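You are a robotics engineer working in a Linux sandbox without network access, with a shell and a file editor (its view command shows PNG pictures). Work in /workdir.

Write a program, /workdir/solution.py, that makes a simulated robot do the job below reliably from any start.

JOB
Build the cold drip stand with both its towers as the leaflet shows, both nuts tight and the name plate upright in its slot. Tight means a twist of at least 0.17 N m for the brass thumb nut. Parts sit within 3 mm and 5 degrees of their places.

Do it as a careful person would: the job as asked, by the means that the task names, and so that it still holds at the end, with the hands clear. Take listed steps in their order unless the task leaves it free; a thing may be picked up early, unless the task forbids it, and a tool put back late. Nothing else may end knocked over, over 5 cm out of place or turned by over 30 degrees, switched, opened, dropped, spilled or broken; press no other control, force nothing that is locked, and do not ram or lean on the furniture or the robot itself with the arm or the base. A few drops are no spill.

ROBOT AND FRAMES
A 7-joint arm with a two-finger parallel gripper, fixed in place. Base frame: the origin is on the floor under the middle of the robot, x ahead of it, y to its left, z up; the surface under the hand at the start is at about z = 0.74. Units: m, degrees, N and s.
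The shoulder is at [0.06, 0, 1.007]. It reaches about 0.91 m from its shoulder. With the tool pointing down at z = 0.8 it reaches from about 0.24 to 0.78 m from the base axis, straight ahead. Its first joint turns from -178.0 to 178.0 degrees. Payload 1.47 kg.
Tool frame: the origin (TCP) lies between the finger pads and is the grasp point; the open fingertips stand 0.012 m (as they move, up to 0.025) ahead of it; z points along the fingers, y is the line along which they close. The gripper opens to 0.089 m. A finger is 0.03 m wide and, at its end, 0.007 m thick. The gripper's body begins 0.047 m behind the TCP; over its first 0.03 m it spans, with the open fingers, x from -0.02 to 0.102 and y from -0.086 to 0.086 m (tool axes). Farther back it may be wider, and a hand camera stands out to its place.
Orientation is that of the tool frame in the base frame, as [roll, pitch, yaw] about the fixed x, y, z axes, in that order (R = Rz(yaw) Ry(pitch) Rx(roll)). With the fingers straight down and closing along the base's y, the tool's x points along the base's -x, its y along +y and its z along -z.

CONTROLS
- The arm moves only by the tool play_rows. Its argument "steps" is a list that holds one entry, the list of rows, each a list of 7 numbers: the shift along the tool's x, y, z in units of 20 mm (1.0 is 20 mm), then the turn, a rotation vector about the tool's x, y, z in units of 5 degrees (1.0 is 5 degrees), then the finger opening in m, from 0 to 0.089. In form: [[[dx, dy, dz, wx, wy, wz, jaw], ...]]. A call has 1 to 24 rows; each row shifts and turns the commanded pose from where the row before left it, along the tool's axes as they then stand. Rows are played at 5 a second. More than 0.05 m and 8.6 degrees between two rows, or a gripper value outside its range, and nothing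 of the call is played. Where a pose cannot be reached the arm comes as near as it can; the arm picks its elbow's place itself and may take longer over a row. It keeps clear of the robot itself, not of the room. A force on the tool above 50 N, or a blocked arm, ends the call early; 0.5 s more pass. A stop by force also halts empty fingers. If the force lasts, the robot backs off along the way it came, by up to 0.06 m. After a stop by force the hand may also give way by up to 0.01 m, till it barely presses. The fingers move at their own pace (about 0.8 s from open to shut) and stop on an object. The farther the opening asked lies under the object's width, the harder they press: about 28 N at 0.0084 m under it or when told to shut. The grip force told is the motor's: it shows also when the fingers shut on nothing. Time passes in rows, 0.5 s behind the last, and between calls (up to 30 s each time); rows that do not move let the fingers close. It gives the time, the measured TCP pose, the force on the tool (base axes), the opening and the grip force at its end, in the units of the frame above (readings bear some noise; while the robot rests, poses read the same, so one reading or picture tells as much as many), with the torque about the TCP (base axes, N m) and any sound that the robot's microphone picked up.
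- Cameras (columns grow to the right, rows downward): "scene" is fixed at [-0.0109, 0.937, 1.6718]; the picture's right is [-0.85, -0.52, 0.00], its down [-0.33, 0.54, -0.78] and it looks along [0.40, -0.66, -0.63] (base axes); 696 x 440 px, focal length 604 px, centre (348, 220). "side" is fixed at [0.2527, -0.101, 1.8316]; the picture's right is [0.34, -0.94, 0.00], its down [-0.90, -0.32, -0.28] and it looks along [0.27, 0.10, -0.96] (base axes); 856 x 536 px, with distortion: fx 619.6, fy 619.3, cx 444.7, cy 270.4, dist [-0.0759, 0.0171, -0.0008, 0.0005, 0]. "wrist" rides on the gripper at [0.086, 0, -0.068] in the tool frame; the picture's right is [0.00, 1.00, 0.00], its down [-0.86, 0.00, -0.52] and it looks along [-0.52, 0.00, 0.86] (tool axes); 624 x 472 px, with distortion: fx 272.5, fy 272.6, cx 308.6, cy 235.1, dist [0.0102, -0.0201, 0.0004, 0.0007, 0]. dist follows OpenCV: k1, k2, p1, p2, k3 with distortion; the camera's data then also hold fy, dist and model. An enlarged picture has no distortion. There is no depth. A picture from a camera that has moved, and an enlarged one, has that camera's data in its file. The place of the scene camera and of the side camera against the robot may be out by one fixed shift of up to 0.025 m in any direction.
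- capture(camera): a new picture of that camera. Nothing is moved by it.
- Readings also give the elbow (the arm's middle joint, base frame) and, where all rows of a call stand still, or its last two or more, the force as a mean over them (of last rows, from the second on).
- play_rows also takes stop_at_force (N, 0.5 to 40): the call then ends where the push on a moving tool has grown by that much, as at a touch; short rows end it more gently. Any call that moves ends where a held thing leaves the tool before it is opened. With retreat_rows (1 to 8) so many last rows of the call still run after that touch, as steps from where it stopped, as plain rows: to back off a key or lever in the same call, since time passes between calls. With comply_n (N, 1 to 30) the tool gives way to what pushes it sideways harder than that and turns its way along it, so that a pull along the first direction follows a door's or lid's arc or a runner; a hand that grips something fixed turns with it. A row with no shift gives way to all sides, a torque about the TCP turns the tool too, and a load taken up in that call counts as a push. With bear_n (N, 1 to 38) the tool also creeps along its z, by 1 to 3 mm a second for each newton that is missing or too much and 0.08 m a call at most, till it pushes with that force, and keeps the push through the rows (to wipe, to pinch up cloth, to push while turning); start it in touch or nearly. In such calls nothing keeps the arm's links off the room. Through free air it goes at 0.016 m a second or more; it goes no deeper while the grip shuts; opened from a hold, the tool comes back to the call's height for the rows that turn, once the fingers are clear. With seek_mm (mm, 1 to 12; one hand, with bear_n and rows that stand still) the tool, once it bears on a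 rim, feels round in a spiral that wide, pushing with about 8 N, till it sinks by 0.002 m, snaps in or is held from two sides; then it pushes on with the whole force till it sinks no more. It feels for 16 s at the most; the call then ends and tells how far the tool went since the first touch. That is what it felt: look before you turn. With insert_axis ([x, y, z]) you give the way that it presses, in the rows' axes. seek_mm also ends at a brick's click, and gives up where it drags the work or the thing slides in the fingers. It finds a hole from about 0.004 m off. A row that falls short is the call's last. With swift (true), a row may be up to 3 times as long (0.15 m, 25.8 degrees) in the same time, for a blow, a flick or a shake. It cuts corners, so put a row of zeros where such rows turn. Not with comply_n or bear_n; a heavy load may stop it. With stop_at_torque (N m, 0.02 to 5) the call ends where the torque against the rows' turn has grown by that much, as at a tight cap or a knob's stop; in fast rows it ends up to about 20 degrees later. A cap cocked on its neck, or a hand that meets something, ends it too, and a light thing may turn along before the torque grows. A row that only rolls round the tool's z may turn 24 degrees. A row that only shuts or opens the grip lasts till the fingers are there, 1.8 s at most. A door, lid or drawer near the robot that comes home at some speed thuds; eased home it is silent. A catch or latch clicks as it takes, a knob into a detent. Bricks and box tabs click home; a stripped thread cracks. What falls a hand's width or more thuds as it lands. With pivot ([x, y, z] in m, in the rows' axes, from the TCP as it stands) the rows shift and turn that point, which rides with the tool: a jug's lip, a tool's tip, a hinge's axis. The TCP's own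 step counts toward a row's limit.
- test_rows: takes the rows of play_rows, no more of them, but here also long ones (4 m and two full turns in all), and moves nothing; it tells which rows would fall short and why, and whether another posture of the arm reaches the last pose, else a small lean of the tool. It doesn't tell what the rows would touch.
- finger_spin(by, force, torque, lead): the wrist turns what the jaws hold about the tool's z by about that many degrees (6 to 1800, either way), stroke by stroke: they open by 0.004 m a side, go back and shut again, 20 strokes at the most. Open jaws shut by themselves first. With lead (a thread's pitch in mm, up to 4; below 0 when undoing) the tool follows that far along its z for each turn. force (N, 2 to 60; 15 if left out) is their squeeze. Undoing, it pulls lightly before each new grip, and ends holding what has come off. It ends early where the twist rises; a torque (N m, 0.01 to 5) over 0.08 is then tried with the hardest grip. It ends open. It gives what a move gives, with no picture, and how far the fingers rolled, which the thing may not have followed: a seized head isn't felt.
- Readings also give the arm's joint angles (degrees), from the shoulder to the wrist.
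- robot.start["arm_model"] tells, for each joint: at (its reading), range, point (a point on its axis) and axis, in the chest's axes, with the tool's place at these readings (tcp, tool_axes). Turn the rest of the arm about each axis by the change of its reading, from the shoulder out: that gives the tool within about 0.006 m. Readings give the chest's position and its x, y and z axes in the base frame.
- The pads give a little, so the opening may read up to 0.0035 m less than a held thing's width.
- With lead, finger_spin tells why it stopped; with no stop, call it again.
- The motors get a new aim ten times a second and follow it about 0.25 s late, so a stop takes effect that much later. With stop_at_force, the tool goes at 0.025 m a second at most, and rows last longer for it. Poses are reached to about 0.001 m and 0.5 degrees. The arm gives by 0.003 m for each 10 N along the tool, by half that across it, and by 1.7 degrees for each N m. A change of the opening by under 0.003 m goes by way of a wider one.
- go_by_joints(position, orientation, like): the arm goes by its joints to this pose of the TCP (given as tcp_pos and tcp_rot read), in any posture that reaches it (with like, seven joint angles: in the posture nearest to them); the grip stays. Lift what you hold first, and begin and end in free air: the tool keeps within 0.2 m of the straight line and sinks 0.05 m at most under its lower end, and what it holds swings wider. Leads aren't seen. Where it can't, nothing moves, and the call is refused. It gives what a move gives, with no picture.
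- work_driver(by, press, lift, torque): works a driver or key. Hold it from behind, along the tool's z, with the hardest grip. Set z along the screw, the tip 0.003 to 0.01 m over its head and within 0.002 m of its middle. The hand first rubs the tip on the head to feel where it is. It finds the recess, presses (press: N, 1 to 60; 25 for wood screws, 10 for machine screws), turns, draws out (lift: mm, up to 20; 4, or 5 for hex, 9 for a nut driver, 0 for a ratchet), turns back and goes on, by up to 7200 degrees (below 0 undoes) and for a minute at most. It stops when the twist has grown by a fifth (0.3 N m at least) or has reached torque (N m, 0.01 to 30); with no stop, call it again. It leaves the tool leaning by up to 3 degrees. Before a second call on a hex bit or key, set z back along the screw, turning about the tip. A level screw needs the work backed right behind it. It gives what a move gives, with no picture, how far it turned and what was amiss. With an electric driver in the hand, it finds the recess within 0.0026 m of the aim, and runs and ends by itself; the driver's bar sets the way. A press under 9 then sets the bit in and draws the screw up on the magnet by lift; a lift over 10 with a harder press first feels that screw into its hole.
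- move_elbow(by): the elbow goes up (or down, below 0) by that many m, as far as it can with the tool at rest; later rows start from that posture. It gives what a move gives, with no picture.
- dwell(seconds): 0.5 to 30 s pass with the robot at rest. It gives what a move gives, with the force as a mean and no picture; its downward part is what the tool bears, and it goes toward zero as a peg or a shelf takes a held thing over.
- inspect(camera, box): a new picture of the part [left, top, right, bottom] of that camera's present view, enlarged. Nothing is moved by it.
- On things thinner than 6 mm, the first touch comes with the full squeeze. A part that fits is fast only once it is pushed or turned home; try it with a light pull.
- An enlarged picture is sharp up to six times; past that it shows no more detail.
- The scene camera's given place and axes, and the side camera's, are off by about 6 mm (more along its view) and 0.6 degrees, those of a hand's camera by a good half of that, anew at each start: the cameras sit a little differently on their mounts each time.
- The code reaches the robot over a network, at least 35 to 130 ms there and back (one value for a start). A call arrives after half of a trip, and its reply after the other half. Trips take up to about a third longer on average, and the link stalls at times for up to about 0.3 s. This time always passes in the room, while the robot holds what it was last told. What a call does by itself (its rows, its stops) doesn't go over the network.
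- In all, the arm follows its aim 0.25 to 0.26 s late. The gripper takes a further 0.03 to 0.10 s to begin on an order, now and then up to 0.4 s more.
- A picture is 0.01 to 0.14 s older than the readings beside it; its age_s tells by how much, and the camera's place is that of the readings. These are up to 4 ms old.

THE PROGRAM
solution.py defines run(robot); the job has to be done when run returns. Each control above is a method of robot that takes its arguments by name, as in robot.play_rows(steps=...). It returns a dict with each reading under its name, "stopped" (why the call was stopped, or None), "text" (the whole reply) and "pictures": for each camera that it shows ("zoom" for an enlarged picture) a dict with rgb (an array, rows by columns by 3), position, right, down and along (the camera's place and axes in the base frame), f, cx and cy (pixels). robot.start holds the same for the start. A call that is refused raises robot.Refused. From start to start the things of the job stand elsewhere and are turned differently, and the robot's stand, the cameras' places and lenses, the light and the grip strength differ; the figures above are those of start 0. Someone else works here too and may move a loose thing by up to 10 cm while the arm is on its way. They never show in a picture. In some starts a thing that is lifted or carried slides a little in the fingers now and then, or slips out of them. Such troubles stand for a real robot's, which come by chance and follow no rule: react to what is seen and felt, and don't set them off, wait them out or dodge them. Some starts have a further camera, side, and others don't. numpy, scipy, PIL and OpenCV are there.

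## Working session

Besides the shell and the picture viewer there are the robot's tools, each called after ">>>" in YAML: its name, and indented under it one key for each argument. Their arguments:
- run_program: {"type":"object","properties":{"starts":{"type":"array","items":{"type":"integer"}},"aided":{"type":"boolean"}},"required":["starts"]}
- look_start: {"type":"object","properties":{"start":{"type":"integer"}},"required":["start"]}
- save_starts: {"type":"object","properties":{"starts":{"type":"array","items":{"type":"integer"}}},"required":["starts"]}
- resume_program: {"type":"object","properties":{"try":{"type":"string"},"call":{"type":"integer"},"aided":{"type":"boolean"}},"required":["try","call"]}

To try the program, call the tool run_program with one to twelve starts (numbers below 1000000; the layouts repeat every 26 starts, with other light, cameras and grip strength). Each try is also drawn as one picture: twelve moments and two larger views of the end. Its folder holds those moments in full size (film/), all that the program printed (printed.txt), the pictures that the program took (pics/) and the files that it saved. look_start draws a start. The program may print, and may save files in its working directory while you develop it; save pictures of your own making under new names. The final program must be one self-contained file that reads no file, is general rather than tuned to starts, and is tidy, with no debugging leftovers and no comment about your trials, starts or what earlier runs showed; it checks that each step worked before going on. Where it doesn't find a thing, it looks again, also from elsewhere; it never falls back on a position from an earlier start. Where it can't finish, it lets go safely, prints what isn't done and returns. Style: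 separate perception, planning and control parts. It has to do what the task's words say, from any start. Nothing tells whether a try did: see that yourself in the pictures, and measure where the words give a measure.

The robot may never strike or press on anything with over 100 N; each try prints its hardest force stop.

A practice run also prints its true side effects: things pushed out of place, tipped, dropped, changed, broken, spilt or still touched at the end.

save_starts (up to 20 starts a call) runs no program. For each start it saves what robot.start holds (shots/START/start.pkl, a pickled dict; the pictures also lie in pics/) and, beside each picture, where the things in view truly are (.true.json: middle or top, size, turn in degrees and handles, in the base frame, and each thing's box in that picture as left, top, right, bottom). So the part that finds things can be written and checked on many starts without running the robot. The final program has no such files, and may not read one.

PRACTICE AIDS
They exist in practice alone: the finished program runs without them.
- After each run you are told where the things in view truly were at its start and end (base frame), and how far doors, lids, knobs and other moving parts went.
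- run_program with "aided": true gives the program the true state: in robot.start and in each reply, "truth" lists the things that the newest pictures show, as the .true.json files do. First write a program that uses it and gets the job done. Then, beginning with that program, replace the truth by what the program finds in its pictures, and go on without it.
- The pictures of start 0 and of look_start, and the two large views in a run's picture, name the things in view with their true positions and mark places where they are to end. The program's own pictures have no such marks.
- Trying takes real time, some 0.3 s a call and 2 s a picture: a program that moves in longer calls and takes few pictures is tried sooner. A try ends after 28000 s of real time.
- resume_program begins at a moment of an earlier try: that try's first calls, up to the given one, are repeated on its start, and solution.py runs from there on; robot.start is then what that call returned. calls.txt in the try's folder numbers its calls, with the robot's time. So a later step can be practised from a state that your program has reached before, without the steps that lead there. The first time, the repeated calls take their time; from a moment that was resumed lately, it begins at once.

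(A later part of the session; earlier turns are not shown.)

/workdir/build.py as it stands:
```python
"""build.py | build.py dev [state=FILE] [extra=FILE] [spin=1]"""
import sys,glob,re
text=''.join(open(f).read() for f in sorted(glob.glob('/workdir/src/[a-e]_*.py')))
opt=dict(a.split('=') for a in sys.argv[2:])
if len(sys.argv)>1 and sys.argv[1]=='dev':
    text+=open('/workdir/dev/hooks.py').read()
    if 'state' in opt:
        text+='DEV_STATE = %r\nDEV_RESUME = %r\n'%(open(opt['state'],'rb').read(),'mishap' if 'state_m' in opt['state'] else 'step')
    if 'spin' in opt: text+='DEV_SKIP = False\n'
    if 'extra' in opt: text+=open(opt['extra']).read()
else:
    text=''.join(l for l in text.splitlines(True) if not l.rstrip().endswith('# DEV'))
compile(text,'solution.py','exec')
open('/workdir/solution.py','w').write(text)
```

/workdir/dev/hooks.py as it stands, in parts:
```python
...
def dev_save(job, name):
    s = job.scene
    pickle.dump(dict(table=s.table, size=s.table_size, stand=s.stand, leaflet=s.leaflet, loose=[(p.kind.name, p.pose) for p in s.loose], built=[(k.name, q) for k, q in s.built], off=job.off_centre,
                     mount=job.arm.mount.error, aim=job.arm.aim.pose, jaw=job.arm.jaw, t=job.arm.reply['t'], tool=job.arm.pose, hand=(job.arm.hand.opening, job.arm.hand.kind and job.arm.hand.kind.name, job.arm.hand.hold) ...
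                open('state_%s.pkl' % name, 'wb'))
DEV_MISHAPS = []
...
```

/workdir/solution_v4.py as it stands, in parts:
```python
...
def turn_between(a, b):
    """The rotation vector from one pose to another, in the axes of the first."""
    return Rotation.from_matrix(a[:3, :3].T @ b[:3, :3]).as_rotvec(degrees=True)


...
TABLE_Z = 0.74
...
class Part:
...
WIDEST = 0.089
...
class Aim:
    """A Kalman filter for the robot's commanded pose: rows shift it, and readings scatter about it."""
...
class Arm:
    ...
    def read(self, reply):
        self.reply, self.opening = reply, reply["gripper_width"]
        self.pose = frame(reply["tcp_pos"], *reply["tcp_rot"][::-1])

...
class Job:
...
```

```bash
cd /workdir; for f in runs/0{15,17,18,19,21,22,23}_start*/printed.txt; do grep -B4 "slipped out" $f | grep -v "^--" | grep -v "shot\|locate" | cut -c1-170 | sed "s#^#$(echo $f | cut -d/ -f2) #" | tail -n +1; done 2>/dev/null | head -70
```

```text
015_start1    pick        t192 n2 [468.8 582.6 845.2] err [-0.6  0.5  0.3] F [-0.5, -0.5, 0.3] w 72.6/0 J3 1 J7 1  
015_start1    feel_toward t195 n11 [468.6 581.2 791.3] err [-0.8 -0.9  0.4] F [0.0, 0.3, -0.1] w 72.6/0 J3 1 J7 0  
015_start1    set_jaw     t196 n1 [468.6 580.8 791.7] err [-0.6 -1.   0.7] F [1.1, -0.2, 0.5] w 55.2/28 J3 1 J7 0  
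015_start1    rise        t198 n6 [468.4 581.2 858.5] err [-0.7 -0.4  0.9] F [-0.6, -0.7, 0.1] w 44.5/0 J3 1 J7 0  
015_start1 Looking again: the carafe slipped out of the fingers.
015_start1    feel_toward t494 n3 [287.8 361.4 797.2] err [ 0.6  0.5 -0.9] F [-0.3, -0.2, -1.6] w 72.5/0 J3 35 J7 -71  
015_start1    set_jaw     t495 n1 [287.8 361.2 797.1] err [ 0.4  0.2 -0.8] F [0.4, -0.1, 0.1] w 56.1/28 J3 36 J7 -72  
015_start1    rise        t497 n3 [286.2 361.1 823. ] err [-1.3  0.  -0.7] F [-0.7, 0.2, -1.7] w 56.1/28 J3 38 J7 -75  
015_start1    travel      t500 n24 [407.3 267.1 879.6] err [-110.   240.  -119.5] F [3.2, -2.6, 0.8] w 44.4/0 J3 28 J7 -82 stopped in row 11: the held thing left the tool; the comma
015_start1 Looking again: the filter basket slipped out of the fingers.
017_start11    pick        t929 n2 [303.5 545.1 792.7] err [-0.6 -0.1 -0.2] F [0.4, 0.1, -0.3] w 72.1/0 J3 16 J7 113  
017_start11    feel_toward t930 n5 [303.6 544.9 772.6] err [-0.5 -0.3 -0. ] F [0.2, -0.7, 0.3] w 72.1/0 J3 15 J7 113  
017_start11    set_jaw     t932 n1 [303.6 544.7 772.4] err [-0.4 -0.4 -0.2] F [0.7, 0.5, 0.2] w 55.7/24 J3 15 J7 113  
017_start11    rise        t933 n4 [303.1 544.9 807.6] err [-0.8 -0.2  0.7] F [-0.1, -0.3, -0.7] w 45.7/1 J3 16 J7 113  
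017_start11 Looking again: the drip valve slipped out of the fingers.
021_start11    pick        t101 n2 [ 779.7 -218.2  837. ] err [-0.2  0.1  0.1] F [0.6, 0.5, -0.1] w 72.2/0 J3 -37 J7 100  
021_start11    feel_toward t104 n8 [ 780.  -218.1  794.5] err [0.1 0.2 0.4] F [-0.3, 0.3, -0.5] w 72.2/0 J3 -35 J7 98  
021_start11    set_jaw     t105 n1 [ 780.  -218.   794.4] err [0.1 0.2 0. ] F [0.0, 0.3, -0.2] w 55.4/23 J3 -35 J7 98  
021_start11    rise        t106 n5 [ 780.  -218.5  850.4] err [ 0.  -0.4 -0.7] F [0.9, 0.7, 0.2] w 43.9/0 J3 -36 J7 101  
021_start11 MISHAP the brew glass slipped out of the fingers
021_start5    pick        t1669 n2 [725.2  75.8 831.9] err [-0.6  0.4 -0. ] F [0.1, 1.0, 0.0] w 72.3/0 J3 -17 J7 -6  
021_start5    feel_toward t1671 n6 [726.5  75.3 798.7] err [ 0.7 -0.1  1.1] F [-0.4, 0.5, 0.5] w 72.3/0 J3 -16 J7 -6  
021_start5    set_jaw     t1672 n1 [726.4  75.3 798. ] err [ 0.1 -0.  -0.3] F [0.9, -0.6, 0.4] w 56.0/22 J3 -16 J7 -6  
021_start5    rise        t1674 n5 [725.5  75.2 847.4] err [-0.8 -0.1  0.9] F [0.4, -0.1, 0.7] w 44.1/0 J3 -16 J7 -6  
021_start5 Looking again: the brew glass slipped out of the fingers.
022_start18    feel_toward t1057 n5 [ 470.3 -609.4  783.7] err [-1.2 -0.4 -0.2] F [0.1, 0.4, -0.5] w 71.9/0 J3 -9 J7 -4  
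022_start18    set_jaw     t1058 n1 [ 470.3 -609.5  784. ] err [-0.4 -0.2  0.2] F [1.3, 0.3, 0.2] w 55.8/22 J3 -9 J7 -4  
022_start18    rise        t1060 n4 [ 470.5 -609.1  823.4] err [-0.   0.3 -0.8] F [0.1, 0.6, -1.1] w 55.8/21 J3 -9 J7 -4  
022_start18    travel      t1062 n14 [ 388.6 -629.9  860.8] err [105.3  11.1  51.9] F [-1.0, -0.5, -0.4] w 43.6/0 J3 -12 J7 -5 stopped in row 7: the held thing left the tool; the com
022_start18 Looking again: the filter basket slipped out of the fingers.
022_start21    take        t885 n2 [161.8 660.2 821. ] err [ 0.4 -1.3 -0.9] F [-0.5, -0.5, -0.9] w 72.1/0 J3 16 J7 102  
022_start21    feel_toward t887 n6 [160.7 661.8 787.3] err [-0.7  0.3 -0.3] F [0.2, 0.6, 0.2] w 72.1/0 J3 15 J7 103  
022_start21    set_jaw     t888 n1 [160.8 662.  787.7] err [-0.1  0.3  0.3] F [-0.3, 0.8, 0.3] w 55.9/21 J3 15 J7 103  
022_start21    rise        t890 n5 [160.6 661.5 835.9] err [-0.3 -0.3  0.1] F [-1.0, -0.1, -0.4] w 43.8/0 J3 15 J7 102  
022_start21 Looking again: the water tank slipped out of the fingers.
022_start23    take        t684 n2 [768.3 228.  833.2] err [-0.1 -0.7 -1. ] F [-0.2, 0.3, -0.2] w 71.9/0 J3 16 J7 6  
022_start23    feel_toward t687 n7 [768.1 228.6 791.9] err [-0.3 -0.1  0. ] F [0.1, 0.7, -0.5] w 71.9/0 J3 16 J7 6  
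022_start23    set_jaw     t688 n1 [769.3 228.9 793.3] err [1.1 0.3 1.4] F [0.8, -0.2, 1.7] w 55.9/22 J3 16 J7 6  
022_start23    rise        t689 n5 [767.6 228.7 848.9] err [-1.1 -0.   0.1] F [-0.1, -0.6, 0.1] w 44.2/0 J3 16 J7 6  
022_start23 Looking again: the brew glass slipped out of the fingers.
022_start23    feel_toward t849 n2 [545.6 169.7 798.3] err [ 0.  -0.   0.2] F [0.9, -0.1, -0.4] w 71.5/0 J3 -15 J7 79  
022_start23    set_jaw     t850 n1 [545.6 169.7 798.5] err [0.  0.  0.3] F [0.0, 0.6, 0.7] w 55.5/22 J3 -15 J7 79  
022_start23    rise        t852 n3 [545. 169. 823.] err [-0.6 -0.7  0.9] F [-1.0, 0.0, -1.6] w 55.5/22 J3 -15 J7 80  
022_start23    travel      t854 n16 [ 487.1  291.9 1001.2] err [  97.5 -116.3    0.7] F [-1.8, 2.4, 0.0] w 43.2/0 J3 -9 J7 89 stopped in row 10: the held thing left the tool; the com
022_start23 Looking again: the filter basket slipped out of the fingers.
```

```bash
cd /workdir; cat > dev/x10.py <<'E'

# stress test: parts are let go at random moments early in the carry
def dev_mishap(job, step, mishap):
    DEV_MISHAPS.append(step); dev_save(job, 'm%d' % len(DEV_MISHAPS))
    print('!! mishap m%d t %.1f' % (len(DEV_MISHAPS), job.arm.reply['t']))
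    if str(mishap).startswith('no ') or DEV_MISHAPS.count(step) > 4 or len(DEV_MISHAPS) > 16: raise mishap
RNG = []
_take, _play = Job.take, Arm.play
def _take2(job, part, grasp):
    if not RNG: RNG.append(np.random.default_rng(int(abs(job.arm.mount.error[0]) * 1e9)))
    on_stand = part.is_on_stand
    _take(job, part, grasp)
    job.arm.drop_in = int(RNG[0].integers(3, 19)) if RNG[0].random() < 0.27 and not on_stand and len(DEV_MISHAPS) < 10 else None
def _play2(arm, poses, **options):
    k = getattr(arm, 'drop_in', None)
    if k is None or arm.hand.kind is None or options:
        arm.drop_in = None
        return _play(arm, poses, **options)
    if k >= len(poses):
        arm.drop_in = max(1, k - len(poses) - 2)
        return _play(arm, poses)
    arm.drop_in = None
    batch = poses[:k + 2]
    rows = [np.r_[(np.linalg.inv(a) @ b)[:3, 3] / 0.02, turn_between(a, b) / 5, arm.jaw if i < k - 1 else min(WIDEST, arm.opening + 0.004)].tolist()
            for i, (a, b) in enumerate(zip([arm.aim.pose] + batch, batch))]
    held = Part(arm.hand.kind, batch[k] @ arm.hand.hold)
    arm.read(arm.robot.play_rows(steps=[rows])); arm.aim = Aim(arm.pose)
    print('DROP', held.kind.name, (held.middle * 1000).round(), 'height %.0f' % ((held.bottom - TABLE_Z) * 1000), 't %.0f' % arm.reply['t'], arm.reply.get('sound') or '')
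    _play(arm, [arm.aim.pose] * 3)
    return False
Job.take, Arm.play = _take2, _play2
E
python3 build.py dev extra=dev/x10.py
```

```text
(no output)
```

>>> run_program:
  starts: [12,13,14,16,17,18,19,20,21,22,23,25]
  aided: true

```text
start 12: the program ran to its end; ended at 1493 s after 825 calls; force stops 0; side effects: none; picture: runs/025_start12/film.png
truly, at the start (base frame, m): amber carafe middle [0.177, 0.595, 0.777], turned -121.0 degrees; wooden column middle [-0.062, 0.53, 0.788], turned -121.0 degrees; clear brew glass middle [0.063, 0.442, 0.774], turned -142.0 degrees; steel filter basket middle [0.288, 0.642, 0.762], turned -31.0 degrees; white spreader disc middle [0.439, 0.503, 0.748], turned 79.0 degrees; black drip valve middle [-0.098, 0.622, 0.754], turned 134.0 degrees; blue water tank middle [0.256, 0.761, 0.769], turned -124.0 degrees; wooden tank lid middle [0.094, 0.638, 0.752], turned -133.0 degrees; amber carafe middle [0.542, 0.225, 0.777], turned -142.0 degrees; wooden column middle [0.621, 0.375, 0.788], turned 89.0 degrees; clear brew glass middle [0.694, 0.177, 0.774], turned -44.0 degrees; steel filter basket middle [0.525, 0.106, 0.762], turned 24.0 degrees; white spreader disc middle [0.506, 0.334, 0.748], turned -12.0 degrees; black drip valve middle [0.366, 0.21, 0.754], turned 37.0 degrees; blue water tank middle [0.413, 0.114, 0.769], turned -44.0 degrees; wooden tank lid middle [0.43, 0.26, 0.752], turned 33.0 degrees
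truly, at the end (base frame, m): amber carafe middle [0.321, 0.481, 0.801], turned 38.0 degrees; wooden column middle [0.428, 0.374, 0.812], turned -68.0 degrees; clear brew glass middle [0.382, 0.421, 0.886], turned 32.0 degrees; steel filter basket middle [0.322, 0.482, 0.906], turned 19.0 degrees; white spreader disc middle [0.322, 0.481, 0.916], turned 79.0 degrees; black drip valve middle [0.382, 0.42, 0.935], turned 94.0 degrees; blue water tank middle [0.382, 0.42, 0.971], turned 146.0 degrees; wooden tank lid middle [0.382, 0.42, 1.005], turned -164.0 degrees; amber carafe middle [0.382, 0.42, 0.801], turned 78.0 degrees; wooden column middle [0.275, 0.526, 0.812], turned 113.0 degrees; clear brew glass middle [0.321, 0.481, 0.886], turned -14.0 degrees; steel filter basket middle [0.383, 0.421, 0.906], turned 74.0 degrees; white spreader disc middle [0.383, 0.42, 0.916], turned 56.0 degrees; black drip valve middle [0.321, 0.481, 0.935], turned 108.0 degrees; blue water tank middle [0.321, 0.481, 0.971], turned -13.0 degrees; wooden tank lid middle [0.322, 0.482, 1.005], turned 43.0 degrees
7] w 15.8/21 J3 8 J7 106  
   _play2      t1474 n3 [ 95.2 640.  809.3] err [1.1 2.4 0.4] F [0.1, -0.2, -0.2] w 15.8/21 J3 8 J7 106  
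   _play2      t1479 n22 [ 382.9  416.8 1062. ] err [ 1.1 -3.5  0.5] F [0.9, -0.2, -0.9] w 15.8/21 J3 -3 J7 97  
   shot 218
    hold 0.91 [0. 0. 0.] pitch 0.0
   _play2      t1480 n2 [ 382.   419.8 1051. ] err [ 0.2 -0.5 -0.5] F [-0.3, -0.1, 0.6] w 15.8/21 J3 -3 J7 97  
   _play2      t1481 n1 [ 382.1  420.2 1050.7] err [ 0.3 -0.1  0.7] F [0.3, -0.7, 0.0] w 15.8/21 J3 -3 J7 97  
   _play2      t1483 n4 [ 382.6  420.3 1032.6] err [0.5 0.1 5.1] F [-0.7, 0.5, -0.6] w 15.8/21 J3 -3 J7 97 stopped in row 4: the force on the tool changed by as much as was aske 
    short 0.1 [0.5 0.1]
    centred [0.5 0.1 0.1]
   _play2      t1484 n1 [ 382.6  420.3 1032.5] err [ 0.   0.  -0.1] F [0.3, 0.9, -0.3] w 27.8/0 J3 -3 J7 97  
   _play2      t1485 n3 [ 383.5  421.8 1061.2] err [ 0.9  1.5 -0.7] F [0.0, 0.0, -0.2] w 27.8/0 J3 -3 J7 97  
   shot 219
    seat tank lid [0.1 0.4] free [0.1 0.4 0.2] tilt 0.3 scores 0.86 0.85
   _play2      t1487 n1 [ 383.5  421.7 1061.3] err [ 0.5  0.7 -0.3] F [0.0, 0.7, 0.2] w 40.0/0 J3 -3 J7 97  
   _play2      t1490 n12 [ 383.   419.9 1111.2] err [-0.2 -1.3 -0.3] F [0.1, 0.6, 0.0] w 40.0/0 J3 -3 J7 97  
   _play2      t1493 n14 [ 241.9  274.6 1120. ] err [-2.2  0.8  0. ] F [0.5, -1.0, 0.6] w 40.0/0 J3 -5 J7 3  
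The stand is built.
============================================================================================================================================================================================================================================================================================================================================================================================================================================================================================================================================================================================================================================================================================================================================================================================================================================================================================================================================================================================================================================================================================================================================

start 13: the program crashed; ended at 917 s after 451 calls; force stops 0; side effects: none; picture: runs/025_start13/film.png
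truly, at the start (base frame, m): amber carafe middle [0.421, 0.624, 0.777], turned 27.0 degrees; wooden column middle [0.2, 0.385, 0.788], turned 93.0 degrees; clear brew glass middle [0.206, 0.619, 0.774], turned -123.0 degrees; steel filter basket middle [0.267, 0.446, 0.762], turned -78.0 degrees; white spreader disc middle [0.081, 0.696, 0.748], turned -178.0 degrees; black drip valve middle [0.145, 0.454, 0.754], turned 133.0 degrees; blue water tank middle [0.344, 0.797, 0.769], turned -14.0 degrees; wooden tank lid middle [0.494, 0.694, 0.752], turned -61.0 degrees; amber carafe middle [0.821, 0.141, 0.777], turned -90.0 degrees; wooden column middle [0.597, 0.368, 0.788], turned 133.0 degrees; clear brew glass middle [0.71, 0.091, 0.774], turned -87.0 degrees; steel filter basket middle [0.603, 0.133, 0.762], turned 53.0 degrees; white spreader disc middle [0.468, -0.015, 0.748], turned -130.0 degrees; black drip valve middle [0.643, 0.231, 0.754], turned 33.0 degrees; blue water tank middle [0.507, 0.072, 0.769], turned 79.0 degrees; wooden tank lid middle [0.609, -0.073, 0.752], turned 121.0 degrees
truly, at the end (base frame, m): amber carafe middle [0.428, 0.374, 0.801], turned -137.0 degrees; wooden column middle [0.533, 0.268, 0.812], turned 68.0 degrees; clear brew glass middle [0.206, 0.619, 0.774], turned -123.0 degrees; steel filter basket middle [0.267, 0.446, 0.762], turned -78.0 degrees; white spreader disc middle [0.081, 0.696, 0.748], turned -178.0 degrees; black drip valve middle [0.145, 0.454, 0.754], turned 133.0 degrees; blue water tank middle [0.344, 0.797, 0.769], turned -14.0 degrees; wooden tank lid middle [0.322, 0.574, 0.752], turned -54.0 degrees; amber carafe middle [0.488, 0.314, 0.801], turned 74.0 degrees; wooden column middle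 [0.381, 0.42, 0.812], turned 144.0 degrees; clear brew glass middle [0.71, 0.091, 0.774], turned -87.0 degrees; steel filter basket middle [0.603, 0.133, 0.762], turned 53.0 degrees; white spreader disc middle [0.468, -0.015, 0.748], turned -130.0 degrees; black drip valve middle [0.61, 0.206, 0.754], turned 27.0 degrees; blue water tank middle [0.507, 0.072, 0.769], turned 79.0 degrees; wooden tank lid middle [0.609, -0.073, 0.752], turned 121.0 degrees
 0.50 False
   _play2      t904 n1 [458.2 343.9 940.4] err [1.2 0.3 0.3] F [0.5, 0.3, 0.7] w 89.0/0 J3 20 J7 -86  
   _play2      t910 n24 [425.5 238.4 940.2] err [0.6 0.8 0.2] F [0.1, -0.2, 0.0] w 89.0/0 J3 11 J7 89  
   _play2      t910 n1 [425.7 238.6 940.3] err [0.8 1.  0.3] F [0.0, 0.3, 0.5] w 89.0/0 J3 11 J7 89  
   shot 122
   _play2      t914 n13 [426.3 238.1 940.4] err [1.4 0.5 0.4] F [0.0, -0.8, 0.4] w 89.0/0 J3 8 J7 -1  
   shot 123
   _play2      t917 n13 [425.5 238.9 939.6] err [ 0.6  1.3 -0.4] F [-0.5, 0.5, -0.6] w 89.0/0 J3 6 J7 -90  
   shot 124
    patches shelf [([0.421999990940094, 0.23600000143051147], 0.15)]
    lying shelf [425.7 238.8 757.3] bottom -0.6 hue 0.1 0.94/25 0.65/19 0.49/9 0.49/22 0.47/17 0.47/17 0.45/5
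stock 15 missing []
solution.py:425: RuntimeWarning: invalid value encountered in sqrt
  return np.sqrt(0.055 ** 2 - (opening / 2 - 0.009) ** 2) - 0.030
Traceback (most recent call last):
  File "solution.py", line 1851, in run
    stage()
    ~~~~~^^
  File "solution.py", line 1831, in build
    self.clear_the_way()
    ~~~~~~~~~~~~~~~~~~^^
  File "solution.py", line 1902, in _clear
    clear(job)
    ~~~~~^^^^^
  File "solution.py", line 1661, in clear_the_way
    move = plan_move(self.scene, part) if will_be_shut_in(self.scene, part) else None
                                          ~~~~~~~~~~~~~~~^^^^^^^^^^^^^^^^^^
  File "solution.py", line 1169, in will_be_shut_in
    now, then = (best_grasp(state, part, grasps) for state in (replace(later, built=scene.built), later))
    ^^^^^^^^^
  File "solution.py", line 1169, in <genexpr>
    now, then = (best_grasp(state, part, grasps) for state in (replace(later, built=scene.built), later))
                 ~~~~~~~~~~^^^^^^^^^^^^^^^^^^^^^
  File "solution.py", line 1145, in best_grasp
    gap = room.shaft_gap(tool, Hand(grasp.opening), grasp.lookout(part)[2, 3] - tool[2, 3] + 0.02, GRASP_GAP)
  File "solution.py", line 1050, in shaft_gap
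    for rise in spaced(0, height, 0.03):
                ~~~~~~^^^^^^^^^^^^^^^^^
  File "solution.py", line 76, in spaced
    return np.linspace(low, high, int(np.ceil(abs(high - low) / step - 1e-9)) + 1)
                                  ~~~^^^^^^^^^^^^^^^^^^^^^^^^^^^^^^^^^^^^^^^^
ValueError: cannot convert float NaN to integer

start 14: the program ran to its end; ended at 951 s after 514 calls; force stops 0; side effects: none; picture: runs/025_start14/film.png
truly, at the start (base frame, m): amber carafe middle [0.342, 0.286, 0.777], turned 34.0 degrees; wooden column middle [0.34, 0.37, 0.788], turned 175.0 degrees; clear brew glass middle [0.41, 0.536, 0.774], turned -147.0 degrees; steel filter basket middle [0.547, 0.581, 0.762], turned 81.0 degrees; white spreader disc middle [0.611, 0.416, 0.748], turned 32.0 degrees; black drip valve middle [0.284, 0.443, 0.754], turned -105.0 degrees; blue water tank middle [0.511, 0.429, 0.769], turned 175.0 degrees; wooden tank lid middle [0.544, 0.31, 0.752], turned 102.0 degrees; amber carafe middle [0.643, -0.167, 0.777], turned -17.0 degrees; wooden column middle [0.333, -0.227, 0.788], turned 71.0 degrees; clear brew glass middle [0.481, -0.284, 0.774], turned 125.0 degrees; steel filter basket middle [0.3, 0.033, 0.762], turned -39.0 degrees; white spreader disc middle [0.575, 0.04, 0.748], turned -83.0 degrees; black drip valve middle [0.243, -0.189, 0.754], turned -78.0 degrees; blue water tank middle [0.357, -0.066, 0.769], turned -42.0 degrees; wooden tank lid middle [0.527, -0.099, 0.752], turned 149.0 degrees
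truly, at the end (base frame, m): amber carafe middle [0.468, 0.078, 0.801], turned -110.0 degrees; wooden column middle [0.466, 0.229, 0.812], turned 135.0 degrees; clear brew glass middle [0.41, 0.536, 0.774], turned -147.0 degrees; steel filter basket middle [0.547, 0.581, 0.762], turned 81.0 degrees; white spreader disc middle [0.611, 0.416, 0.748], turned 32.0 degrees; black drip valve middle [0.284, 0.443, 0.754], turned -105.0 degrees; blue water tank middle [0.511, 0.429, 0.769], turned 175.0 degrees; wooden tank lid middle [0.544, 0.31, 0.752], turned 102.0 degrees; amber carafe middle [0.467, 0.163, 0.801], turned 172.0 degrees; wooden column middle [0.467, 0.012, 0.812], turned 142.0 degrees; clear brew glass middle [0.481, -0.284, 0.774], turned 125.0 degrees; steel filter basket middle [0.3, 0.033, 0.762], turned -39.0 degrees; white spreader disc middle [0.575, 0.04, 0.748], turned -83.0 degrees; black drip valve middle [0.243, -0.189, 0.754], turned -78.0 degrees; blue water tank middle [0.357, -0.066, 0.769], turned -42.0 degrees; wooden tank lid middle [0.527, -0.099, 0.752], turned 149.0 degrees
 0.72 True
    found brew glass [ 481. -285.] 0.70 True
    found thumb nut [463. -67.] 0.70 True
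stock 13 missing []
== step 7 thumb nut t 927.2 cpu 111
  move thumb nut [463. -67. 740.] tilt 0 [  0.41  -9.86 -44.54 -30.    -0.  ] -> [  0.4  -13.82 -44.07 -30.    -0.  ]
   _play2      t939 n24 [462.3 -69.5 835.2] err [-3.4  1.  -2. ] F [0.4, -0.4, 0.1] w 40.3/0 J3 -37 J7 17  
   _play2      t940 n2 [465.8 -70.1 803.4] err [ 0.1  0.4 -0.8] F [0.2, 0.2, -0.2] w 40.3/0 J3 -35 J7 14  
   shot 142
    locate thumb nut [463.8 -68.2] shift 1.7 score 0.89 colour 4.6
Looking again: the thumb nut isn't where it was.
!! mishap m8 t 939.7
Stopped: the thumb nut isn't where it was.
   _play2      t941 n1 [465.8 -70.  803.6] err [ 0.1  0.4 -0.4] F [0.3, -0.7, -0.3] w 51.9/0 J3 -35 J7 14  
   _play2      t944 n12 [464.3 -71.1 853.6] err [-1.4 -0.8 -0.3] F [-0.2, -0.8, 0.3] w 51.9/0 J3 -37 J7 18  
   _play2      t947 n12 [ 462.6  -71.  1140.1] err [-1.7  0.1  0.1] F [0.1, -0.1, 0.0] w 51.9/0 J3 -30 J7 50  
    straighten [25.1, -14.0, -29.5, 101.0, -6.7, 91.1, 50.4] [-9.3, -12.1, -0.6, 101.4, -0.1, 90.3, 44.3] 948.1
   _play2      t951 n10 [ 378.9   80.1 1121.1] err [-1.  -0.8  1.1] F [0.0, 0.0, 0.4] w 51.9/0 J3 4 J7 -2  
Not done: thumb nut, brew glass, brew glass, filter basket, filter basket, spreader disc, spreader disc, drip valve, drip valve, water tank, water tank, tank lid, tank lid
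============================================================================================================================================================================================================================================================================================================================================================================================================================================================================================================================================================================================================================================================================================================================================================================================================================================================================================================================================================================================================================================================================================================================================

start 16: the program ran to its end; ended at 535 s after 311 calls; force stops 0; side effects: none; picture: runs/025_start16/film.png
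truly, at the start (base frame, m): amber carafe middle [0.558, 0.405, 0.777], turned -56.0 degrees; wooden column middle [0.286, 0.573, 0.788], turned 15.0 degrees; clear brew glass middle [0.093, 0.54, 0.774], turned 161.0 degrees; steel filter basket middle [0.149, 0.678, 0.762], turned 170.0 degrees; white spreader disc middle [0.103, 0.406, 0.748], turned -94.0 degrees; black drip valve middle [0.31, 0.476, 0.754], turned 115.0 degrees; blue water tank middle [0.445, 0.503, 0.769], turned -106.0 degrees; wooden tank lid middle [0.178, 0.359, 0.752], turned 129.0 degrees; amber carafe middle [0.72, -0.007, 0.777], turned -73.0 degrees; wooden column middle [0.631, 0.273, 0.788], turned -86.0 degrees; clear brew glass middle [0.701, 0.161, 0.774], turned 32.0 degrees; steel filter basket middle [0.479, 0.057, 0.762], turned 7.0 degrees; white spreader disc middle [0.46, 0.156, 0.748], turned -96.0 degrees; black drip valve middle [0.626, -0.036, 0.754], turned 48.0 degrees; blue water tank middle [0.789, 0.135, 0.769], turned -47.0 degrees; wooden tank lid middle [0.607, 0.118, 0.752], turned -96.0 degrees
truly, at the end (base frame, m): amber carafe middle [0.427, 0.375, 0.801], turned -56.0 degrees; wooden column middle [0.381, 0.421, 0.812], turned -23.0 degrees; clear brew glass middle [0.093, 0.54, 0.774], turned 161.0 degrees; steel filter basket middle [0.149, 0.678, 0.762], turned 170.0 degrees; white spreader disc middle [0.103, 0.406, 0.748], turned -94.0 degrees; black drip valve middle [0.199, 0.577, 0.754], turned 130.0 degrees; blue water tank middle [0.42, 0.547, 0.769], turned -101.0 degrees; wooden tank lid middle [0.178, 0.359, 0.752], turned 129.0 degrees; amber carafe middle [0.487, 0.315, 0.801], turned 157.0 degrees; wooden column middle [0.534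, 0.268, 0.812], turned -57.0 degrees; clear brew glass middle [0.701, 0.161, 0.774], turned 32.0 degrees; steel filter basket middle [0.479, 0.057, 0.762], turned 7.0 degrees; white spreader disc middle [0.46, 0.156, 0.748], turned -96.0 degrees; black drip valve middle [0.626, -0.036, 0.754], turned 48.0 degrees; blue water tank middle [0.789, 0.135, 0.769], turned -47.0 degrees; wooden tank lid middle [0.607, 0.118, 0.752], turned -96.0 degrees
17/91 -2.33/86 -2.39/4
   _play2      t512 n1 [492.9 401.9 939.8] err [-0.4  0.7 -0.1] F [-0.2, 0.4, 0.5] w 88.8/0 J3 25 J7 -82  
   _play2      t518 n24 [461.9 533.4 941.1] err [-0.6  0.7  1.1] F [0.4, 0.0, -0.5] w 88.8/0 J3 -1 J7 90  
   _play2      t519 n1 [462.  533.4 940.7] err [-0.5  0.7  0.7] F [-1.1, -0.2, -0.6] w 88.8/0 J3 -1 J7 90  
   shot 86
   _play2      t522 n13 [461.8 532.8 940. ] err [-0.7  0.1  0. ] F [-0.4, 0.6, 0.5] w 88.8/0 J3 14 J7 4  
   shot 87
   _play2      t525 n13 [461.5 533.5 939.9] err [-1.   0.8 -0.1] F [-0.2, 0.2, -0.5] w 88.8/0 J3 28 J7 -81  
   shot 88
    patches thumb nut []
    lying thumb nut [440.3 560.3 751.4] bottom -0.3 hue 3.7 -0.26/89 -2.72/178 -2.77/53 -2.81/2 -2.82/52 -2.83/53 -2.85/52
stock 12 missing ['thumb nut']
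== step 7 thumb nut t 525.2 cpu 50
Looking again: no thumb nut was found.
!! mishap m2 t 525.2
Stopped: no thumb nut was found.
   _play2      t528 n1 [461.7 533.4 940.1] err [-0.6  0.6  0.1] F [0.0, 0.5, -0.4] w 88.8/0 J3 28 J7 -81  
   _play2      t531 n12 [462.8 533.1 989.6] err [ 0.6  0.2 -0.4] F [0.4, -0.4, -0.1] w 88.8/0 J3 28 J7 -82  
   _play2      t535 n16 [ 310.   216.3 1119.3] err [ 2.2 -1.7 -0.7] F [0.2, 0.5, -0.3] w 88.8/0 J3 18 J7 -10  
Not done: thumb nut, brew glass, brew glass, filter basket, filter basket, spreader disc, spreader disc, drip valve, drip valve, water tank, water tank, tank lid, tank lid
============================================================================================================================================================================================================================================================================================================================================================================================================================================================================================================================================================================================================================================================================================================================================================================================================================================================================================================================================================================================================================================================================================================================================

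start 17: the program ran to its end; ended at 701 s after 353 calls; force stops 0; side effects: none; picture: runs/025_start17/film.png
truly, at the start (base frame, m): amber carafe middle [0.791, -0.388, 0.777], turned 39.0 degrees; wooden column middle [0.58, -0.154, 0.788], turned -62.0 degrees; clear brew glass middle [0.386, -0.141, 0.774], turned 167.0 degrees; steel filter basket middle [0.481, -0.178, 0.762], turned -67.0 degrees; white spreader disc middle [0.599, -0.304, 0.748], turned 26.0 degrees; black drip valve middle [0.666, -0.035, 0.754], turned 99.0 degrees; blue water tank middle [0.896, -0.241, 0.769], turned -58.0 degrees; wooden tank lid middle [0.536, -0.092, 0.752], turned 35.0 degrees; amber carafe middle [0.345, -0.644, 0.777], turned -40.0 degrees; wooden column middle [0.391, -0.318, 0.788], turned 78.0 degrees; clear brew glass middle [0.324, -0.775, 0.774], turned 175.0 degrees; steel filter basket middle [0.222, -0.479, 0.762], turned 176.0 degrees; white spreader disc middle [0.085, -0.641, 0.748], turned 77.0 degrees; black drip valve middle [0.477, -0.55, 0.754], turned 34.0 degrees; blue water tank middle [0.067, -0.527, 0.769], turned 84.0 degrees; wooden tank lid middle [0.28, -0.574, 0.752], turned 7.0 degrees
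truly, at the end (base frame, m): amber carafe middle [0.824, -0.406, 0.768], turned 41.0 degrees; wooden column middle [0.58, -0.154, 0.788], turned -62.0 degrees; clear brew glass middle [0.386, -0.141, 0.774], turned 167.0 degrees; steel filter basket middle [0.481, -0.178, 0.762], turned -67.0 degrees; white spreader disc middle [0.611, -0.293, 0.748], turned 27.0 degrees; black drip valve middle [0.666, -0.035, 0.754], turned 99.0 degrees; blue water tank middle [0.896, -0.241, 0.769], turned -58.0 degrees; wooden tank lid middle [0.536, -0.092, 0.752], turned 35.0 degrees; amber carafe middle [0.481, -0.393, 0.801], turned -109.0 degrees; wooden column middle [0.391, -0.318, 0.788], turned 78.0 degrees; clear brew glass middle [0.324, -0.775, 0.774], turned 175.0 degrees; steel filter basket middle [0.222, -0.479, 0.762], turned 176.0 degrees; white spreader disc middle [0.085, -0.641, 0.748], turned 77.0 degrees; black drip valve middle [0.477, -0.55, 0.754], turned 34.0 degrees; blue water tank middle [0.067, -0.527, 0.769], turned 84.0 degrees; wooden tank lid middle [0.28, -0.574, 0.752], turned 7.0 degrees
0, -1.0] w 88.3/0 J3 9 J7 3  
   shot 114
   _play2      t681 n13 [ 664.8 -322.7  940. ] err [-0.7 -0.8  0. ] F [-0.3, -0.3, -0.4] w 88.3/0 J3 25 J7 -83  
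   shot 115
    patches carafe [([0.8119999766349792, -0.3930000066757202], 0.5)]
    lying carafe [ 825.6 -407.3  767.8] bottom -0.8 hue 1.5 0.77/92 0.62/89 0.59/90 0.41/86 0.39/89 0.37/90 0.24/177
    lying carafe [ 825.6 -407.3  767.8] bottom -0.8 hue 1.5 0.76/92 0.61/89 0.58/89 0.40/89 0.37/88 0.36/95 0.25/177
stock 18 missing []
== step 2 carafe t 681.2 cpu 119
Looking again: the carafe can't be reached.
!! mishap m7 t 681.2
Stopped: the carafe can't be reached.
   _play2      t688 n1 [ 664.9 -322.7  940.1] err [-0.5 -0.7  0.1] F [0.1, -0.1, -0.3] w 88.3/0 J3 25 J7 -83  
   _play2      t692 n12 [ 664.1 -320.8  988.6] err [-1.2  1.3 -1.4] F [0.0, -0.5, 0.7] w 88.3/0 J3 54 J7 -81  
   _play2      t694 n11 [ 499.7 -232.  1137.8] err [-1.9  2.5 -2.2] F [-0.4, -0.3, 0.3] w 88.3/0 J3 99 J7 -63  
    straighten [-92.7, 37.2, 99.1, 80.1, -38.1, 102.9, -63.4] [-1.6, 6.2, -28.7, 82.4, 3.1, 91.8, -92.0] 697.6
   _play2      t701 n15 [ 282.6 -241.4 1120.3] err [-0.5  1.8  0.3] F [-0.4, -0.3, -0.4] w 88.3/0 J3 -20 J7 11  
Not done: carafe, column, column, shelf, thumb nut, thumb nut, brew glass, brew glass, filter basket, filter basket, spreader disc, spreader disc, drip valve, drip valve, water tank, water tank, tank lid, tank lid
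============================================================================================================================================================================================================================================================================================================================================================================================================================================================================================================================================================================================================================================================================================================================================================================================================================================================================================================================================================================================================================================================================================================================================

start 18: the program ran to its end; ended at 1836 s after 1037 calls; force stops 0; side effects: none; picture: runs/025_start18/film.png
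truly, at the start (base frame, m): amber carafe middle [0.651, 0.132, 0.777], turned -55.0 degrees; wooden column middle [0.394, -0.219, 0.788], turned 3.0 degrees; clear brew glass middle [0.314, 0.029, 0.774], turned 124.0 degrees; steel filter basket middle [0.367, -0.103, 0.762], turned -11.0 degrees; white spreader disc middle [0.475, -0.1, 0.748], turned 149.0 degrees; black drip valve middle [0.444, 0.023, 0.754], turned -172.0 degrees; blue water tank middle [0.631, -0.117, 0.769], turned -33.0 degrees; wooden tank lid middle [0.558, 0.016, 0.752], turned 174.0 degrees; amber carafe middle [0.631, -0.359, 0.777], turned -126.0 degrees; wooden column middle [0.315, -0.678, 0.788], turned 85.0 degrees; clear brew glass middle [0.586, -0.683, 0.774], turned 30.0 degrees; steel filter basket middle [0.531, -0.561, 0.762], turned -153.0 degrees; white spreader disc middle [0.443, -0.541, 0.748], turned -71.0 degrees; black drip valve middle [0.362, -0.568, 0.754], turned 85.0 degrees; blue water tank middle [0.622, -0.521, 0.769], turned -14.0 degrees; wooden tank lid middle [0.493, -0.679, 0.752], turned 47.0 degrees
truly, at the end (base frame, m): amber carafe middle [0.517, -0.372, 0.801], turned 85.0 degrees; wooden column middle [0.517, -0.222, 0.812], turned -9.0 degrees; clear brew glass middle [0.517, -0.287, 0.886], turned 79.0 degrees; steel filter basket middle [0.517, -0.373, 0.906], turned -21.0 degrees; white spreader disc middle [0.517, -0.374, 0.916], turned 145.0 degrees; black drip valve middle [0.518, -0.288, 0.935], turned -159.0 degrees; blue water tank middle [0.517, -0.373, 0.971], turned 73.0 degrees; wooden tank lid middle [0.517, -0.287, 1.005], turned 133.0 degrees; amber carafe middle [0.517, -0.287, 0.801], turned -136.0 degrees; wooden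 column middle [0.518, -0.438, 0.812], turned 157.0 degrees; clear brew glass middle [0.517, -0.373, 0.886], turned 64.0 degrees; steel filter basket middle [0.517, -0.287, 0.906], turned -138.0 degrees; white spreader disc middle [0.518, -0.287, 0.916], turned 12.0 degrees; black drip valve middle [0.517, -0.373, 0.935], turned 169.0 degrees; blue water tank middle [0.517, -0.288, 0.971], turned 35.0 degrees; wooden tank lid middle [0.517, -0.372, 1.005], turned 13.0 degrees
 J7 -1  
   _play2      t1822 n14 [ 519.  -372.2 1061.5] err [1.9 0.4 0.1] F [0.0, 1.1, 0.3] w 15.6/21 J3 -12 J7 48  
   shot 276
    hold 0.90 [0.  0.  2.4] pitch 0.0
   _play2      t1823 n1 [ 517.8 -372.7 1054.4] err [ 0.7 -0.1  0.6] F [0.1, -0.5, 1.1] w 15.6/21 J3 -12 J7 48  
   _play2      t1824 n1 [ 516.7 -372.5 1052.1] err [-0.4  0.1 -0.2] F [0.8, -0.5, -0.2] w 15.6/21 J3 -12 J7 47  
   _play2      t1825 n1 [ 516.8 -372.6 1051.1] err [-0.3 -0.   0.3] F [0.7, -0.8, -0.3] w 15.6/21 J3 -12 J7 47  
   _play2      t1826 n4 [ 517.4 -372.3 1034.9] err [0.6 0.3 5.1] F [-0.1, 0.3, 0.7] w 15.6/21 J3 -12 J7 47 stopped in row 4: the force on the tool changed by as much as was aske 
    short 0.1 [0.4 0.3]
    centred [0.6 0.  0.1]
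   _play2      t1827 n1 [ 517.4 -372.2 1034.9] err [0.  0.1 0. ] F [0.0, -1.0, 0.4] w 27.9/0 J3 -12 J7 47  
   _play2      t1828 n3 [ 516.3 -372.1 1061.3] err [-1.1  0.1 -0.6] F [-0.2, -0.5, 0.0] w 27.9/0 J3 -13 J7 47  
   shot 277
    seat tank lid [-0.4  0.3] free [-0.5  0.2 -0. ] tilt 0.1 scores 0.93 0.93
   _play2      t1830 n1 [ 516.4 -372.2 1061.2] err [-0.5 -0.  -0.4] F [0.5, 0.9, -0.9] w 40.0/0 J3 -13 J7 47  
   _play2      t1833 n12 [ 517.7 -372.6 1110.9] err [ 0.9 -0.4 -0.6] F [0.0, -0.3, 0.8] w 40.0/0 J3 -13 J7 47  
   _play2      t1836 n12 [ 337.  -180.4 1119.1] err [-0.  -1.1 -0.9] F [-0.2, -0.5, 0.9] w 40.0/0 J3 -8 J7 4  
The stand is built.
============================================================================================================================================================================================================================================================================================================================================================================================================================================================================================================================================================================================================================================================================================================================================================================================================================================================================================================================================================================================================================================================================================================================================

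start 19: the program ran to its end; ended at 913 s after 560 calls; force stops 0; side effects: none; picture: runs/025_start19/film.png
truly, at the start (base frame, m): amber carafe middle [0.259, 0.777, 0.777], turned -149.0 degrees; wooden column middle [0.19, 0.623, 0.788], turned 162.0 degrees; clear brew glass middle [0.337, 0.539, 0.774], turned 11.0 degrees; steel filter basket middle [0.075, 0.482, 0.762], turned 76.0 degrees; white spreader disc middle [0.239, 0.464, 0.748], turned -166.0 degrees; black drip valve middle [0.397, 0.618, 0.754], turned -35.0 degrees; blue water tank middle [0.115, 0.645, 0.769], turned -39.0 degrees; wooden tank lid middle [0.473, 0.559, 0.752], turned -163.0 degrees; amber carafe middle [0.647, 0.264, 0.777], turned 89.0 degrees; wooden column middle [0.709, 0.102, 0.788], turned 108.0 degrees; clear brew glass middle [0.701, 0.016, 0.774], turned -45.0 degrees; steel filter basket middle [0.802, 0.229, 0.762], turned 56.0 degrees; white spreader disc middle [0.601, 0.029, 0.748], turned 59.0 degrees; black drip valve middle [0.534, 0.085, 0.754], turned 174.0 degrees; blue water tank middle [0.594, 0.161, 0.769], turned 66.0 degrees; wooden tank lid middle [0.848, 0.06, 0.752], turned -110.0 degrees
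truly, at the end (base frame, m): amber carafe middle [0.523, 0.349, 0.801], turned -90.0 degrees; wooden column middle [0.416, 0.456, 0.812], turned 112.0 degrees; clear brew glass middle [0.461, 0.41, 0.886], turned -19.0 degrees; steel filter basket middle [0.461, 0.409, 0.906], turned 26.0 degrees; white spreader disc middle [0.522, 0.348, 0.916], turned -173.0 degrees; black drip valve middle [0.461, 0.409, 0.935], turned -56.0 degrees; blue water tank middle [0.522, 0.349, 0.971], turned -79.0 degrees; wooden tank lid middle [0.461, 0.409, 1.005], turned -175.0 degrees; amber carafe middle [0.463, 0.41, 0.801], turned -71.0 degrees; wooden column middle [0.569, 0.303, 0.812], turned 158.0 degrees; clear brew glass middle [0.522, 0.349, 0.886], turned -5.0 degrees; steel filter basket middle [0.522, 0.348, 0.906], turned -5.0 degrees; white spreader disc middle [0.46, 0.408, 0.916], turned 101.0 degrees; black drip valve middle [0.522, 0.348, 0.935], turned -146.0 degrees; blue water tank middle [0.461, 0.409, 0.971], turned 66.0 degrees; wooden tank lid middle [0.522, 0.348, 1.005], turned -160.0 degrees
4] w 16.2/27 J3 -7 J7 81  
   shot 120
    hold 0.82 [0. 0. 0.] pitch 0.0
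   _play2      t900 n2 [ 520.9  348.7 1052. ] err [-0.3  0.1  0.4] F [0.3, -0.4, 0.2] w 16.2/28 J3 -7 J7 80  
   _play2      t900 n1 [ 521.   349.  1050.1] err [-0.2  0.4  0. ] F [-0.4, -0.4, 0.2] w 16.2/28 J3 -7 J7 81  
   _play2      t901 n1 [ 521.1  348.9 1049. ] err [-0.1  0.3  0.4] F [-0.5, 0.8, 0.2] w 16.2/28 J3 -7 J7 80  
   _play2      t903 n4 [ 522.   348.9 1032.4] err [0.9 0.  4.8] F [0.0, -0.9, 0.4] w 16.2/28 J3 -7 J7 80 stopped in row 4: the force on the tool changed by as much as was aske 
    short -0.2 [0.9 0.4]
   _play2      t904 n1 [ 520.9  348.5 1032.3] err [-0.4  0.2 -0.1] F [0.4, -0.2, 0.1] w 16.2/27 J3 -7 J7 80  
    centred [-0.4  0.2 -0.3]
   _play2      t904 n1 [ 520.9  348.5 1032.3] err [-0.1  0.1 -0. ] F [0.4, 1.1, 0.0] w 28.2/0 J3 -7 J7 80  
   _play2      t906 n3 [ 521.2  348.5 1062.2] err [0.2 0.  0.3] F [0.6, -0.6, 0.0] w 28.2/0 J3 -7 J7 80  
   shot 121
    seat tank lid [-0.1  0.2] free [-0.   0.2  0.3] tilt 0.2 scores 0.88 0.87
   _play2      t907 n1 [ 521.2  348.5 1062.2] err [0.2 0.  0.2] F [-1.3, -0.6, -0.2] w 40.5/0 J3 -7 J7 80  
   _play2      t910 n12 [ 522.3  348.8 1110.8] err [ 1.2  0.3 -1.2] F [-0.4, -0.7, -0.5] w 40.5/0 J3 -6 J7 80  
   _play2      t913 n12 [ 306.5  218.6 1118.9] err [ 0.3 -1.1 -1.1] F [0.0, -0.3, 0.3] w 40.5/0 J3 -4 J7 2  
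The stand is built.
============================================================================================================================================================================================================================================================================================================================================================================================================================================================================================================================================================================================================================================================================================================================================================================================================================================================================================================================================================================================================================================================================================================================================

start 20: the program ran to its end; ended at 1067 s after 583 calls; force stops 0; side effects: none; picture: runs/025_start20/film.png
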